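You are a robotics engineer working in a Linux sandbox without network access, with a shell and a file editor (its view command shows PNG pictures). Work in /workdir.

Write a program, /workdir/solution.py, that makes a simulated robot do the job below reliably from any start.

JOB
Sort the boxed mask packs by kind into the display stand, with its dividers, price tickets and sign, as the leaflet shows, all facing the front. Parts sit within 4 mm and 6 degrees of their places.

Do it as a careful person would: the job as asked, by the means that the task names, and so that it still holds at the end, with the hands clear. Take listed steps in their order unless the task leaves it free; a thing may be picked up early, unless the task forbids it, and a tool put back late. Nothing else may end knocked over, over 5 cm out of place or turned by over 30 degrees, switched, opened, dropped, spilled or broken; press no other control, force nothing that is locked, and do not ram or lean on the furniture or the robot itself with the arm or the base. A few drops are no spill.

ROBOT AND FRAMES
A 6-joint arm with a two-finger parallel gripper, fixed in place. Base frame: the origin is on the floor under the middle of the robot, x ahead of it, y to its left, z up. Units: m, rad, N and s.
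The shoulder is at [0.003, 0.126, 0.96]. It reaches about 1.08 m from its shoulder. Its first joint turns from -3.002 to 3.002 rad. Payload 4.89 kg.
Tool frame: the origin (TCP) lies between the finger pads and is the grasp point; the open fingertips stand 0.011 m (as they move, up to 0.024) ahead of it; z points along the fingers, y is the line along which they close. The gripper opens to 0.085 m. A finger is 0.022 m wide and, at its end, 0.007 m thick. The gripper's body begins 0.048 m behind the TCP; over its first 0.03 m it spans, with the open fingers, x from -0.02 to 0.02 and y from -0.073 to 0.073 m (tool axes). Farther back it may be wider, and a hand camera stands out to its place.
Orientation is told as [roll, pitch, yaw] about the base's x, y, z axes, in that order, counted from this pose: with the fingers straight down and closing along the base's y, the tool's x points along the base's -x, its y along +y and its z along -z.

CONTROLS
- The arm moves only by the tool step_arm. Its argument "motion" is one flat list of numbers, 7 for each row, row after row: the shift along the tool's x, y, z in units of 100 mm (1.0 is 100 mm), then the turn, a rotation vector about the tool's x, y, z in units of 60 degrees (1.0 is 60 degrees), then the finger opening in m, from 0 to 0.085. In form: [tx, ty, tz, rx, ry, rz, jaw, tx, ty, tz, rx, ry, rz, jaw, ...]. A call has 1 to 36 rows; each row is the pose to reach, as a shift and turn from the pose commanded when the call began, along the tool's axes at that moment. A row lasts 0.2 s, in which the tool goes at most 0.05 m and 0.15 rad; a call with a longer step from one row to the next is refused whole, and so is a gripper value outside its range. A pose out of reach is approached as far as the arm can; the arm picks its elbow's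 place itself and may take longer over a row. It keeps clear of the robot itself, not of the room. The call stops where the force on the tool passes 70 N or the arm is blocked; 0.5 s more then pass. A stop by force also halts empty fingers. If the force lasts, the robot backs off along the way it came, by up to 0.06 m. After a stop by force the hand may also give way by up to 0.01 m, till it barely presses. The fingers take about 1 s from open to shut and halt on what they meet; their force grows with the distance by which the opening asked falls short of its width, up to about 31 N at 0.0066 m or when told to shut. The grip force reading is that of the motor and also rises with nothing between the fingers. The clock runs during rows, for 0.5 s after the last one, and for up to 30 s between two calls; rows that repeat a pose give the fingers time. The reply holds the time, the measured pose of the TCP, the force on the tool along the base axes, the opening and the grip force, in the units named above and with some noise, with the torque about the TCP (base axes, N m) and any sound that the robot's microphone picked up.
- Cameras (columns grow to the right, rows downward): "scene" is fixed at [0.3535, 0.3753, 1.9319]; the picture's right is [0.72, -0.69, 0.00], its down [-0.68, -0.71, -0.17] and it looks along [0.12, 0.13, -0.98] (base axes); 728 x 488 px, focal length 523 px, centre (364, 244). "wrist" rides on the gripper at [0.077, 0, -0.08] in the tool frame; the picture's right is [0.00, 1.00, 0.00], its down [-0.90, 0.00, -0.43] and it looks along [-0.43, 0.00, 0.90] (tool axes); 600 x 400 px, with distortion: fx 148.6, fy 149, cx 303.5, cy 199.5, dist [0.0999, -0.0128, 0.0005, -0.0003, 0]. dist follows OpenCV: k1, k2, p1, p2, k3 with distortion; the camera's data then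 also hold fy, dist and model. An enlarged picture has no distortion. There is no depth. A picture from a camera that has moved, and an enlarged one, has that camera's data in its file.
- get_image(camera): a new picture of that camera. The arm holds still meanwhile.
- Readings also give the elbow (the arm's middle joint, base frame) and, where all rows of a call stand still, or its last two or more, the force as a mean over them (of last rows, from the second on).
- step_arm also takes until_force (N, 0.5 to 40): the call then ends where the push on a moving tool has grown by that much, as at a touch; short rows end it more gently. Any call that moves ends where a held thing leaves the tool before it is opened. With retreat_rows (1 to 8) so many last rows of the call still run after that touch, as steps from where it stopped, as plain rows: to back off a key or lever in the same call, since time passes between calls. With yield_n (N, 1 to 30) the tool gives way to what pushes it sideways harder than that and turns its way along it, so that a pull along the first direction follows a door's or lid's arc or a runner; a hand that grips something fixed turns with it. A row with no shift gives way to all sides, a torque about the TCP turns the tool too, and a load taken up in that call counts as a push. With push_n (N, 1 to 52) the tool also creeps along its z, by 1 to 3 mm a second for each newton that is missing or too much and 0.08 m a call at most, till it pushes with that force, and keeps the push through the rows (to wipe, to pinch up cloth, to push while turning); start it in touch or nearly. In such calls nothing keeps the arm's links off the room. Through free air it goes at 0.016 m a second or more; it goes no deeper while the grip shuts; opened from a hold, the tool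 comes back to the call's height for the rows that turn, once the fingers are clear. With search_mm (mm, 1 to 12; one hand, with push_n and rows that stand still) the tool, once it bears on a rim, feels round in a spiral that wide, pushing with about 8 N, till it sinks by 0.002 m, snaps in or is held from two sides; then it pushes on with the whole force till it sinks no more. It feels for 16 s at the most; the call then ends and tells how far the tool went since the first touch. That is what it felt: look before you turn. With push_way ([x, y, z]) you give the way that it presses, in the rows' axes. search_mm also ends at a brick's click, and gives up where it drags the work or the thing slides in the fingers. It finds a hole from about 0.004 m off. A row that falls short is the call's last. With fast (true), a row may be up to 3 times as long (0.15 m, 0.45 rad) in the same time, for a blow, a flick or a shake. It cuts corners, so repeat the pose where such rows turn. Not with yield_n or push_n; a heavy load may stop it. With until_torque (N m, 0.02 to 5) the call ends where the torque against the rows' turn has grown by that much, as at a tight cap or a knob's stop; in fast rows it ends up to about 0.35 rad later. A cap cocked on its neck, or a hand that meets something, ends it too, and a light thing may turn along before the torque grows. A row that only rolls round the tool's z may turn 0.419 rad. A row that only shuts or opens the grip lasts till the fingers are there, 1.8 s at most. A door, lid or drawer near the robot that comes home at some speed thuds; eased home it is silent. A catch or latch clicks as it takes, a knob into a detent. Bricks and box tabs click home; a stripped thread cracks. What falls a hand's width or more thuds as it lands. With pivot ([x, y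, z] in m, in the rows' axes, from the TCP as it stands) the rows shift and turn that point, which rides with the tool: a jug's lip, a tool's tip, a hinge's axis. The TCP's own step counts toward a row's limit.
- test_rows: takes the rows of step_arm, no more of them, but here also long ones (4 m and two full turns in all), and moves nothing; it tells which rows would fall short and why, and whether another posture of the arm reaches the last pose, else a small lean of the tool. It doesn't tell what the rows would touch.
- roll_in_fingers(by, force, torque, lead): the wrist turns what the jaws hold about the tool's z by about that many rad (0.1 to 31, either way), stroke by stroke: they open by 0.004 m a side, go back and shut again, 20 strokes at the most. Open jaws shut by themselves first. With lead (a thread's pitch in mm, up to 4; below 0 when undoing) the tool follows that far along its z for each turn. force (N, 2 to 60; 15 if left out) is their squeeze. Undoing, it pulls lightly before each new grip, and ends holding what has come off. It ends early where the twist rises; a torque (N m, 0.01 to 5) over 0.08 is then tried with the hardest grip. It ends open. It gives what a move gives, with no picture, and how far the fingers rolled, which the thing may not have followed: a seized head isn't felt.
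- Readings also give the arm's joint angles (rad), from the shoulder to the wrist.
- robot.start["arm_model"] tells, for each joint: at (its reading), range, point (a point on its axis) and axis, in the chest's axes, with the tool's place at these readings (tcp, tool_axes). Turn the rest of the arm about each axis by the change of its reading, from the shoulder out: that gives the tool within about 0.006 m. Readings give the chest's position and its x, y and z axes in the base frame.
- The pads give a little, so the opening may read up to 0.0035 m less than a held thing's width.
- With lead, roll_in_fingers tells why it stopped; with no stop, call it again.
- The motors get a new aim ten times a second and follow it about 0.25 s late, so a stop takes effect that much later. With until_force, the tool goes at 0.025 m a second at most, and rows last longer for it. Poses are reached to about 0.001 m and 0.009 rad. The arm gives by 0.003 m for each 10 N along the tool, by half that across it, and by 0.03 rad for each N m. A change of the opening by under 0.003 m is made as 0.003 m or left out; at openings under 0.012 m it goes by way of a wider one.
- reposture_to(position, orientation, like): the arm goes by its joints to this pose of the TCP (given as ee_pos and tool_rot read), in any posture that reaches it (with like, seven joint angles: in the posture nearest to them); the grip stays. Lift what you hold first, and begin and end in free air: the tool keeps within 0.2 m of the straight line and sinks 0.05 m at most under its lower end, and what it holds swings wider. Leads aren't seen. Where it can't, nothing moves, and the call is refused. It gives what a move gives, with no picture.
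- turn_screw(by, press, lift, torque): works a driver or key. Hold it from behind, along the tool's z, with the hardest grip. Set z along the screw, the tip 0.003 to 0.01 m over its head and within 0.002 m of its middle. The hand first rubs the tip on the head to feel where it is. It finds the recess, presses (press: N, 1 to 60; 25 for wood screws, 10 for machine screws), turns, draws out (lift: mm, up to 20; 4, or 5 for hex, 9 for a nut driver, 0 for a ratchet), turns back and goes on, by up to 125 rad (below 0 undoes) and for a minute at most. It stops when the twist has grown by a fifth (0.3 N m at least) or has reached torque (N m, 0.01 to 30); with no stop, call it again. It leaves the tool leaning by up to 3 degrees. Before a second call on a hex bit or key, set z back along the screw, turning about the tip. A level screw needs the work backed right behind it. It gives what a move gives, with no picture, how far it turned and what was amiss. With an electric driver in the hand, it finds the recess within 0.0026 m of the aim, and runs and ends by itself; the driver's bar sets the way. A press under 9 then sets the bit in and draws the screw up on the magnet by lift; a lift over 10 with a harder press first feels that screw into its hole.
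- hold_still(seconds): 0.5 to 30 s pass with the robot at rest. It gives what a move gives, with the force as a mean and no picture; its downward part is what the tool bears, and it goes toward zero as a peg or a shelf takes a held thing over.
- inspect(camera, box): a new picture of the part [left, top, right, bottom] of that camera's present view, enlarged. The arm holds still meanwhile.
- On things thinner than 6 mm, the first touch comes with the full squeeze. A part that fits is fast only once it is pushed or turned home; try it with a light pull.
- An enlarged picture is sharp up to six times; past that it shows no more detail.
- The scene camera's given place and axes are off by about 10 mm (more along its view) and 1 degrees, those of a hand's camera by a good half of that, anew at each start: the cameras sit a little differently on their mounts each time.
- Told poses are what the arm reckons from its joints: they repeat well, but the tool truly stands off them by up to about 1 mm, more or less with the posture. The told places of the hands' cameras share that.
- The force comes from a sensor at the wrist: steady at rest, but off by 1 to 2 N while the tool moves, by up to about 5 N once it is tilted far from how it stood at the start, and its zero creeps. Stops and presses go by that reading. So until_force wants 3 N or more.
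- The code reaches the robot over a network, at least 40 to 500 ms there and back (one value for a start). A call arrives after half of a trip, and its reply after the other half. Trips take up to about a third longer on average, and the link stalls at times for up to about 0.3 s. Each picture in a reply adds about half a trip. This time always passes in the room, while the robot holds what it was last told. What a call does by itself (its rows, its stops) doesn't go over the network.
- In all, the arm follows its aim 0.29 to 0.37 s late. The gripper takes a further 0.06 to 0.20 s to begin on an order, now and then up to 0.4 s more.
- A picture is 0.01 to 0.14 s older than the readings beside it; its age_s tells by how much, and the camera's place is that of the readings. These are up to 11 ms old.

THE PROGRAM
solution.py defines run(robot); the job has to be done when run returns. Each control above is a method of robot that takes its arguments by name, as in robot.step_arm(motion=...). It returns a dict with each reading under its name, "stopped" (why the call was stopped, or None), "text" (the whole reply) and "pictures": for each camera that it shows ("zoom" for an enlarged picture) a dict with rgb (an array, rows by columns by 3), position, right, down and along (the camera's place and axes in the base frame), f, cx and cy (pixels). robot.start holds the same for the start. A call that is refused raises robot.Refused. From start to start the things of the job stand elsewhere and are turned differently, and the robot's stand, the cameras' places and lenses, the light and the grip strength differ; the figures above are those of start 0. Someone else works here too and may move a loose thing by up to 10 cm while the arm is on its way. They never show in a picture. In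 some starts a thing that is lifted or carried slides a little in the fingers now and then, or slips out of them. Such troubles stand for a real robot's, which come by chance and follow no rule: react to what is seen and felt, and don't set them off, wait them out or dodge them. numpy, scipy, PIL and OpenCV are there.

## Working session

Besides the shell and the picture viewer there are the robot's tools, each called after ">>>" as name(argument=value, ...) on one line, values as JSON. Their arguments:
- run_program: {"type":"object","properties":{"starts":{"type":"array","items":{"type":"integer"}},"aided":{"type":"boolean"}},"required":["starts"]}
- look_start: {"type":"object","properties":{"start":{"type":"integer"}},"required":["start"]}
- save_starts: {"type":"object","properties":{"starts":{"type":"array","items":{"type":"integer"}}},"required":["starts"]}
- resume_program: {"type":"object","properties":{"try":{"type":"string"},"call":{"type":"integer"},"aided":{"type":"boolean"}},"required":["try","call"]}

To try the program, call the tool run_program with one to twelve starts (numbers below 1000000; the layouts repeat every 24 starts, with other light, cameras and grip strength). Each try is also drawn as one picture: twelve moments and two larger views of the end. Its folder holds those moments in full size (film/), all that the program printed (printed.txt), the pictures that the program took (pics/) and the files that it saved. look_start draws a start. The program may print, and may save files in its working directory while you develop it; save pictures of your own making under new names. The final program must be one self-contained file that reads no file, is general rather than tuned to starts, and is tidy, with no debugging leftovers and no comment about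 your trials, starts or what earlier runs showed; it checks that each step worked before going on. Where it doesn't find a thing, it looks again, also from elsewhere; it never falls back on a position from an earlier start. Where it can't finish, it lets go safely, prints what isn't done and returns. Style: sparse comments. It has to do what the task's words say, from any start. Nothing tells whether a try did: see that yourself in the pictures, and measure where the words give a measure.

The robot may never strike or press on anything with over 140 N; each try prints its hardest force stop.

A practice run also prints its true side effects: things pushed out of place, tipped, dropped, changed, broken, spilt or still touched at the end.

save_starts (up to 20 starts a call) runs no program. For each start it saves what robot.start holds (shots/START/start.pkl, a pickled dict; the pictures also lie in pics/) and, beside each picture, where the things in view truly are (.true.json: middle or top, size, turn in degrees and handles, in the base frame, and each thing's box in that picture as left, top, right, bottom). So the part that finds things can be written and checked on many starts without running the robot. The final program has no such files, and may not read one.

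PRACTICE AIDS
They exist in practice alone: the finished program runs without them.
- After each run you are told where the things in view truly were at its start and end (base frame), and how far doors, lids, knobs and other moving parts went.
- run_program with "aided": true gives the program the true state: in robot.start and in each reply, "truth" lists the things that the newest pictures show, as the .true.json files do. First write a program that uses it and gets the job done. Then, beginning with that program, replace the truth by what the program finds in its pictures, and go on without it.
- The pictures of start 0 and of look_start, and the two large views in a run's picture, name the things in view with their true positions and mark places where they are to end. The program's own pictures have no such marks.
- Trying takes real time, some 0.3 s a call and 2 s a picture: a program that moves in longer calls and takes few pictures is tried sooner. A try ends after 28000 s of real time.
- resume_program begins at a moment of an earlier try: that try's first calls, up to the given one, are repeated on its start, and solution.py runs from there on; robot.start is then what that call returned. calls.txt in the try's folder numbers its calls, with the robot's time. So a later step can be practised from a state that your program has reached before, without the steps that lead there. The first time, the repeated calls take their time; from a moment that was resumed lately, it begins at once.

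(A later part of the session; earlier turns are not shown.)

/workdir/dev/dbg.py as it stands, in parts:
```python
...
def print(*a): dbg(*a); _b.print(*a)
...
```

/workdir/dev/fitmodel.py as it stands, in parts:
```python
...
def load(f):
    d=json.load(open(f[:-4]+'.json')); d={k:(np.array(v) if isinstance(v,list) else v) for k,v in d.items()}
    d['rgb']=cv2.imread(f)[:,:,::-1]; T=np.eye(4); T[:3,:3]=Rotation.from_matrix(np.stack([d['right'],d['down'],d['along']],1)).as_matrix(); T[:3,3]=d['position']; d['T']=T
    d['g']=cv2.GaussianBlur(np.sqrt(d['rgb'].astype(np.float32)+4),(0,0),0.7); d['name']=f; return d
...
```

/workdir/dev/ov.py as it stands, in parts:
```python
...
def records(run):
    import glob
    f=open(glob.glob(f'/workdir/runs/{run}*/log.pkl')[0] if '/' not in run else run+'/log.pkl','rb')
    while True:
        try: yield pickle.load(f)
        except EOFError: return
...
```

View /workdir/tmp/a.png

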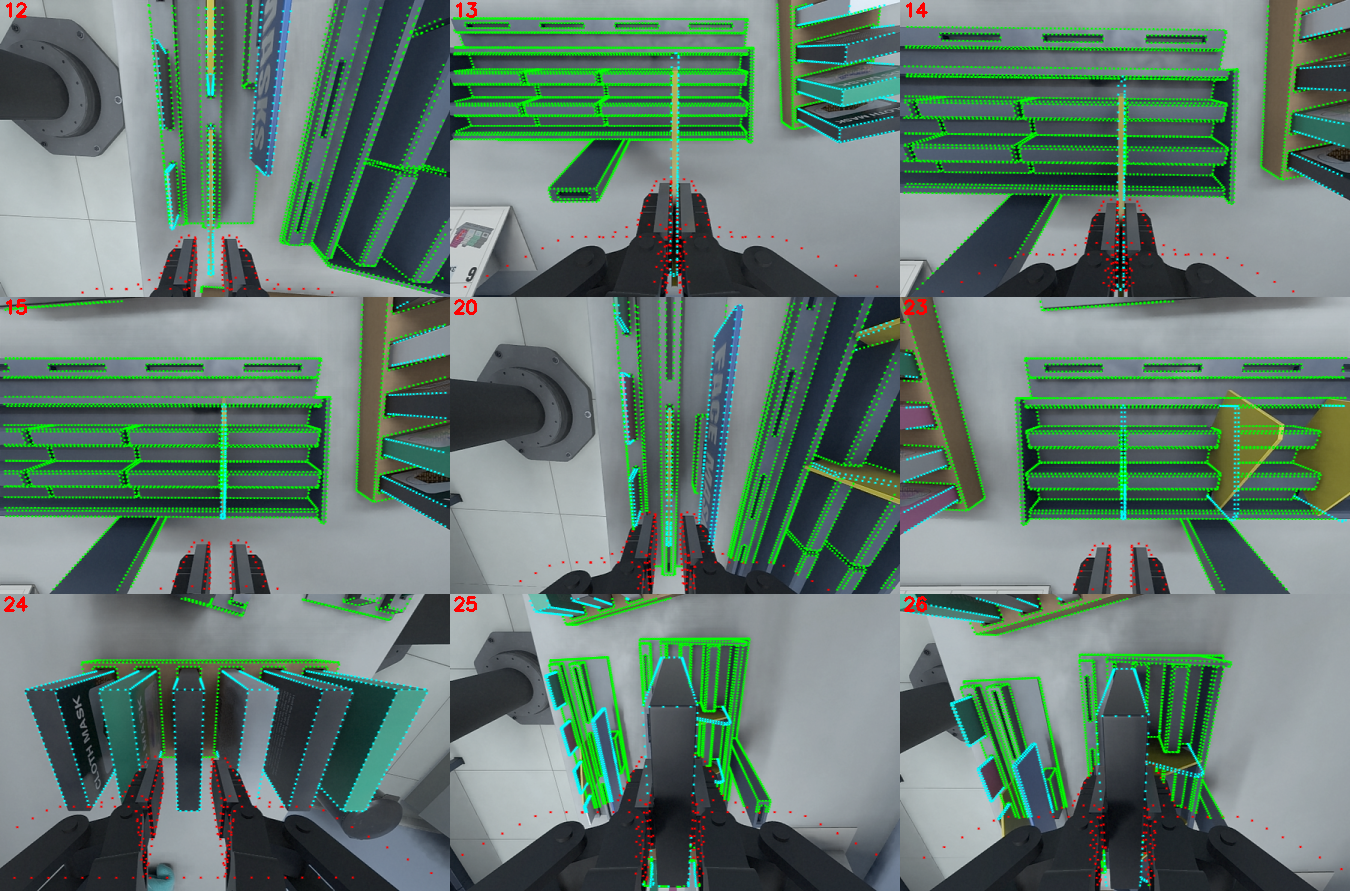

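```bash
cd /workdir; python - <<'E'
import sys; sys.argv=['x']; sys.path.insert(0,'dev')
from ov import *
n=0
for r in records('012'):
    if r[0]=='call' and r[1] in (27,28,29,30,31,53,54,55,66,67,68,69,70,71,72,73,74,75):
        o=r[4]; t=o.get('truth')
        print(r[1],r[2],o.get('time_s'),None if t is None else len(t), len(r[3].get('motion',[]))//7, r[3].get('box'))
        if r[1] in (29,): 
            for x in t[:4]: print('   ',x)
            print(o['text'][:600])
        if r[1] in (31,55,68,70,75) and t:
            for x in t:
                if 'divider' in x['name'] or 'cloth mask' in x['name']: print('   ',{k:v for k,v in x.items() if k not in('box','size')})
E
cat runs/012*/calls.txt | sed -n 20,40p | cut -c1-160
```

```text
27 step_arm 85.1 16 15 None
28 step_arm 90.4 16 21 None
29 inspect None 16 0 [150, 89, 454, 291]
    {'name': 'mask display stand', 'centre': [0.521, 0.551, 0.835], 'size': [0.413, 0.182, 0.19], 'yaw': -45.0, 'tilt': 0, 'foot_top_z': [0.74, 0.93]}
    {'name': 'lane divider', 'centre': [0.301, 0.493, 0.803], 'size': [0.003, 0.095, 0.113], 'yaw': -132.0, 'tilt': 0, 'foot_top_z': [0.747, 0.86]}
    {'name': 'lane divider', 'centre': [0.39, 0.413, 0.803], 'size': [0.003, 0.095, 0.113], 'yaw': -132.0, 'tilt': 0, 'foot_top_z': [0.747, 0.86]}
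    {'name': 'lane divider', 'centre': [0.452, 0.628, 0.999], 'size': [0.003, 0.095, 0.113], 'yaw': -45.0, 'tilt': 2, 'foot_top_z': [0.941, 1.058]}
2.05 times; it has an f, cx and cy of its own
30 step_arm 94.5 16 10 None
31 inspect None 16 0 [145, 66, 465, 280]
    {'name': 'lane divider', 'centre': [0.301, 0.493, 0.803], 'yaw': -132.0, 'tilt': 0, 'foot_top_z': [0.747, 0.86]}
    {'name': 'lane divider', 'centre': [0.39, 0.413, 0.803], 'yaw': -132.0, 'tilt': 0, 'foot_top_z': [0.747, 0.86]}
    {'name': 'lane divider', 'centre': [0.457, 0.63, 0.89], 'yaw': -44.0, 'tilt': 2, 'foot_top_z': [0.833, 0.948]}
    {'name': 'boxed cloth mask pack', 'centre': [0.211, 0.66, 0.811], 'yaw': -31.0, 'tilt': 0, 'foot_top_z': [0.744, 0.879]}
    {'name': 'boxed cloth mask pack', 'centre': [0.255, 0.733, 0.811], 'yaw': 149.0, 'tilt': 0, 'foot_top_z': [0.744, 0.879]}
    {'name': 'boxed cloth mask pack', 'centre': [0.3, 0.807, 0.811], 'yaw': -31.0, 'tilt': 0, 'foot_top_z': [0.744, 0.879]}
53 step_arm 150.7 16 15 None
54 step_arm 156.8 16 25 None
55 inspect None 16 0 [152, 89, 457, 292]
    {'name': 'lane divider', 'centre': [0.507, 0.536, 0.821], 'yaw': -45.0, 'tilt': 51, 'foot_top_z': [0.749, 0.894]}
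    {'name': 'lane divider', 'centre': [0.39, 0.412, 0.803], 'yaw': -132.0, 'tilt': 0, 'foot_top_z': [0.747, 0.86]}
    {'name': 'lane divider', 'centre': [0.436, 0.611, 0.819], 'yaw': -45.0, 'tilt': 58, 'foot_top_z': [0.749, 0.889]}
    {'name': 'boxed cloth mask pack', 'centre': [0.211, 0.66, 0.811], 'yaw': -31.0, 'tilt': 0, 'foot_top_z': [0.744, 0.879]}
    {'name': 'boxed cloth mask pack', 'centre': [0.255, 0.733, 0.811], 'yaw': 149.0, 'tilt': 0, 'foot_top_z': [0.744, 0.879]}
    {'name': 'boxed cloth mask pack', 'centre': [0.3, 0.807, 0.811], 'yaw': -31.0, 'tilt': 0, 'foot_top_z': [0.744, 0.879]}
66 step_arm 191.3 16 15 None
67 step_arm 197.8 16 27 None
68 step_arm 200.3 16 7 None
    {'name': 'lane divider', 'centre': [0.507, 0.536, 0.821], 'yaw': -45.0, 'tilt': 51, 'foot_top_z': [0.749, 0.894]}
    {'name': 'lane divider', 'centre': [0.39, 0.412, 0.803], 'yaw': -132.0, 'tilt': 0, 'foot_top_z': [0.747, 0.86]}
    {'name': 'lane divider', 'centre': [0.436, 0.611, 0.819], 'yaw': -45.0, 'tilt': 58, 'foot_top_z': [0.749, 0.889]}
    {'name': 'boxed cloth mask pack', 'centre': [0.211, 0.66, 0.811], 'yaw': -31.0, 'tilt': 0, 'foot_top_z': [0.744, 0.879]}
    {'name': 'boxed cloth mask pack', 'centre': [0.388, 0.636, 1.019], 'yaw': -45.0, 'tilt': 1, 'foot_top_z': [0.951, 1.086]}
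    {'name': 'boxed cloth mask pack', 'centre': [0.3, 0.807, 0.811], 'yaw': -31.0, 'tilt': 0, 'foot_top_z': [0.744, 0.879]}
69 inspect None 16 0 [151, 101, 456, 305]
70 step_arm 204.3 16 10 None
    {'name': 'lane divider', 'centre': [0.507, 0.536, 0.821], 'yaw': -45.0, 'tilt': 51, 'foot_top_z': [0.749, 0.894]}
    {'name': 'lane divider', 'centre': [0.39, 0.412, 0.803], 'yaw': -132.0, 'tilt': 0, 'foot_top_z': [0.747, 0.86]}
    {'name': 'lane divider', 'centre': [0.436, 0.611, 0.819], 'yaw': -45.0, 'tilt': 58, 'foot_top_z': [0.749, 0.889]}
    {'name': 'boxed cloth mask pack', 'centre': [0.211, 0.66, 0.811], 'yaw': -31.0, 'tilt': 0, 'foot_top_z': [0.744, 0.879]}
    {'name': 'boxed cloth mask pack', 'centre': [0.388, 0.635, 0.906], 'yaw': -44.0, 'tilt': 0, 'foot_top_z': [0.838, 0.974]}
    {'name': 'boxed cloth mask pack', 'centre': [0.3, 0.807, 0.811], 'yaw': -31.0, 'tilt': 0, 'foot_top_z': [0.744, 0.879]}
71 inspect None 16 0 [141, 90, 462, 304]
72 step_arm 211.7 16 27 None
73 step_arm 213.6 16 2 None
74 step_arm 216.3 16 8 None
75 inspect None 16 0 [136, 49, 469, 271]
    {'name': 'lane divider', 'centre': [0.507, 0.536, 0.821], 'yaw': -45.0, 'tilt': 51, 'foot_top_z': [0.749, 0.894]}
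    {'name': 'lane divider', 'centre': [0.39, 0.412, 0.803], 'yaw': -132.0, 'tilt': 0, 'foot_top_z': [0.747, 0.86]}
    {'name': 'lane divider', 'centre': [0.436, 0.611, 0.819], 'yaw': -45.0, 'tilt': 58, 'foot_top_z': [0.749, 0.889]}
    {'name': 'boxed cloth mask pack', 'centre': [0.211, 0.66, 0.811], 'yaw': -31.0, 'tilt': 0, 'foot_top_z': [0.744, 0.879]}
    {'name': 'boxed cloth mask pack', 'centre': [0.388, 0.635, 0.815], 'yaw': -44.0, 'tilt': 0, 'foot_top_z': [0.748, 0.883]}
    {'name': 'boxed cloth mask pack', 'centre': [0.3, 0.807, 0.811], 'yaw': -31.0, 'tilt': 0, 'foot_top_z': [0.744, 0.879]}
20 61.2 s inspect
21 64.6 s step_arm
22 65.0 s inspect
23 74.5 s step_arm
24 75.0 s inspect
25 78.9 s step_arm
26 81.0 s step_arm
27 85.1 s step_arm
28 90.4 s step_arm
29 90.9 s inspect
30 94.5 s step_arm
31 94.9 s inspect
32 97.7 s step_arm
33 99.6 s step_arm
34 101.5 s step_arm
35 102.0 s inspect
36 108.4 s step_arm
37 108.8 s inspect
38 112.8 s step_arm
39 114.9 s step_arm
40 119.0 s step_arm
```

```bash
cd /workdir; python - <<'E'
import sys; sys.argv=['x']; sys.path.insert(0,'dev')
from ov import *
seen={}
for r in records('012'):
    if r[0]=='call':
        for x in r[4].get('truth') or []:
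            if x['name'] not in seen: seen[x['name']]=1; print(x)
E
python - <<'E'
import json,glob
for f in sorted(glob.glob('/workdir/shots/0/pics/*.true.json')):
    d=json.load(open(f)); print(f, len(d), type(d))
E
```

```text
{'name': 'mask display stand', 'centre': [0.521, 0.551, 0.835], 'size': [0.413, 0.182, 0.19], 'yaw': -45.0, 'tilt': 0, 'foot_top_z': [0.74, 0.93]}
{'name': 'lane divider', 'centre': [0.301, 0.493, 0.803], 'size': [0.003, 0.095, 0.113], 'yaw': -132.0, 'tilt': 0, 'foot_top_z': [0.747, 0.86]}
{'name': 'black price ticket', 'centre': [0.399, 0.354, 0.769], 'size': [0.056, 0.003, 0.044], 'yaw': -42.0, 'tilt': 0, 'foot_top_z': [0.747, 0.791]}
{'name': 'green price ticket', 'centre': [0.264, 0.474, 0.769], 'size': [0.056, 0.003, 0.044], 'yaw': -42.0, 'tilt': 0, 'foot_top_z': [0.747, 0.791]}
{'name': 'white price ticket', 'centre': [0.466, 0.295, 0.769], 'size': [0.056, 0.003, 0.044], 'yaw': -42.0, 'tilt': 0, 'foot_top_z': [0.747, 0.791]}
{'name': 'pink price ticket', 'centre': [0.331, 0.414, 0.769], 'size': [0.056, 0.003, 0.044], 'yaw': -42.0, 'tilt': 0, 'foot_top_z': [0.747, 0.791]}
{'name': 'mask sign', 'centre': [0.416, 0.441, 0.791], 'size': [0.2, 0.004, 0.085], 'yaw': -42.0, 'tilt': 0, 'foot_top_z': [0.749, 0.834]}
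{'name': 'boxed kids mask pack', 'centre': [0.189, 0.623, 0.811], 'size': [0.094, 0.018, 0.135], 'yaw': -31.0, 'tilt': 0, 'foot_top_z': [0.744, 0.879]}
{'name': 'boxed cloth mask pack', 'centre': [0.211, 0.66, 0.811], 'size': [0.094, 0.018, 0.135], 'yaw': -31.0, 'tilt': 0, 'foot_top_z': [0.744, 0.879]}
{'name': 'boxed pale mask pack', 'centre': [0.233, 0.696, 0.811], 'size': [0.094, 0.018, 0.135], 'yaw': -31.0, 'tilt': 0, 'foot_top_z': [0.744, 0.879]}
{'name': 'boxed pink mask pack', 'centre': [0.647, 0.189, 0.811], 'size': [0.094, 0.018, 0.135], 'yaw': -47.0, 'tilt': 0, 'foot_top_z': [0.744, 0.879]}
/workdir/shots/0/pics/000_scene.true.json 2 <class 'dict'>
/workdir/shots/0/pics/000_wrist.true.json 2 <class 'dict'>
```

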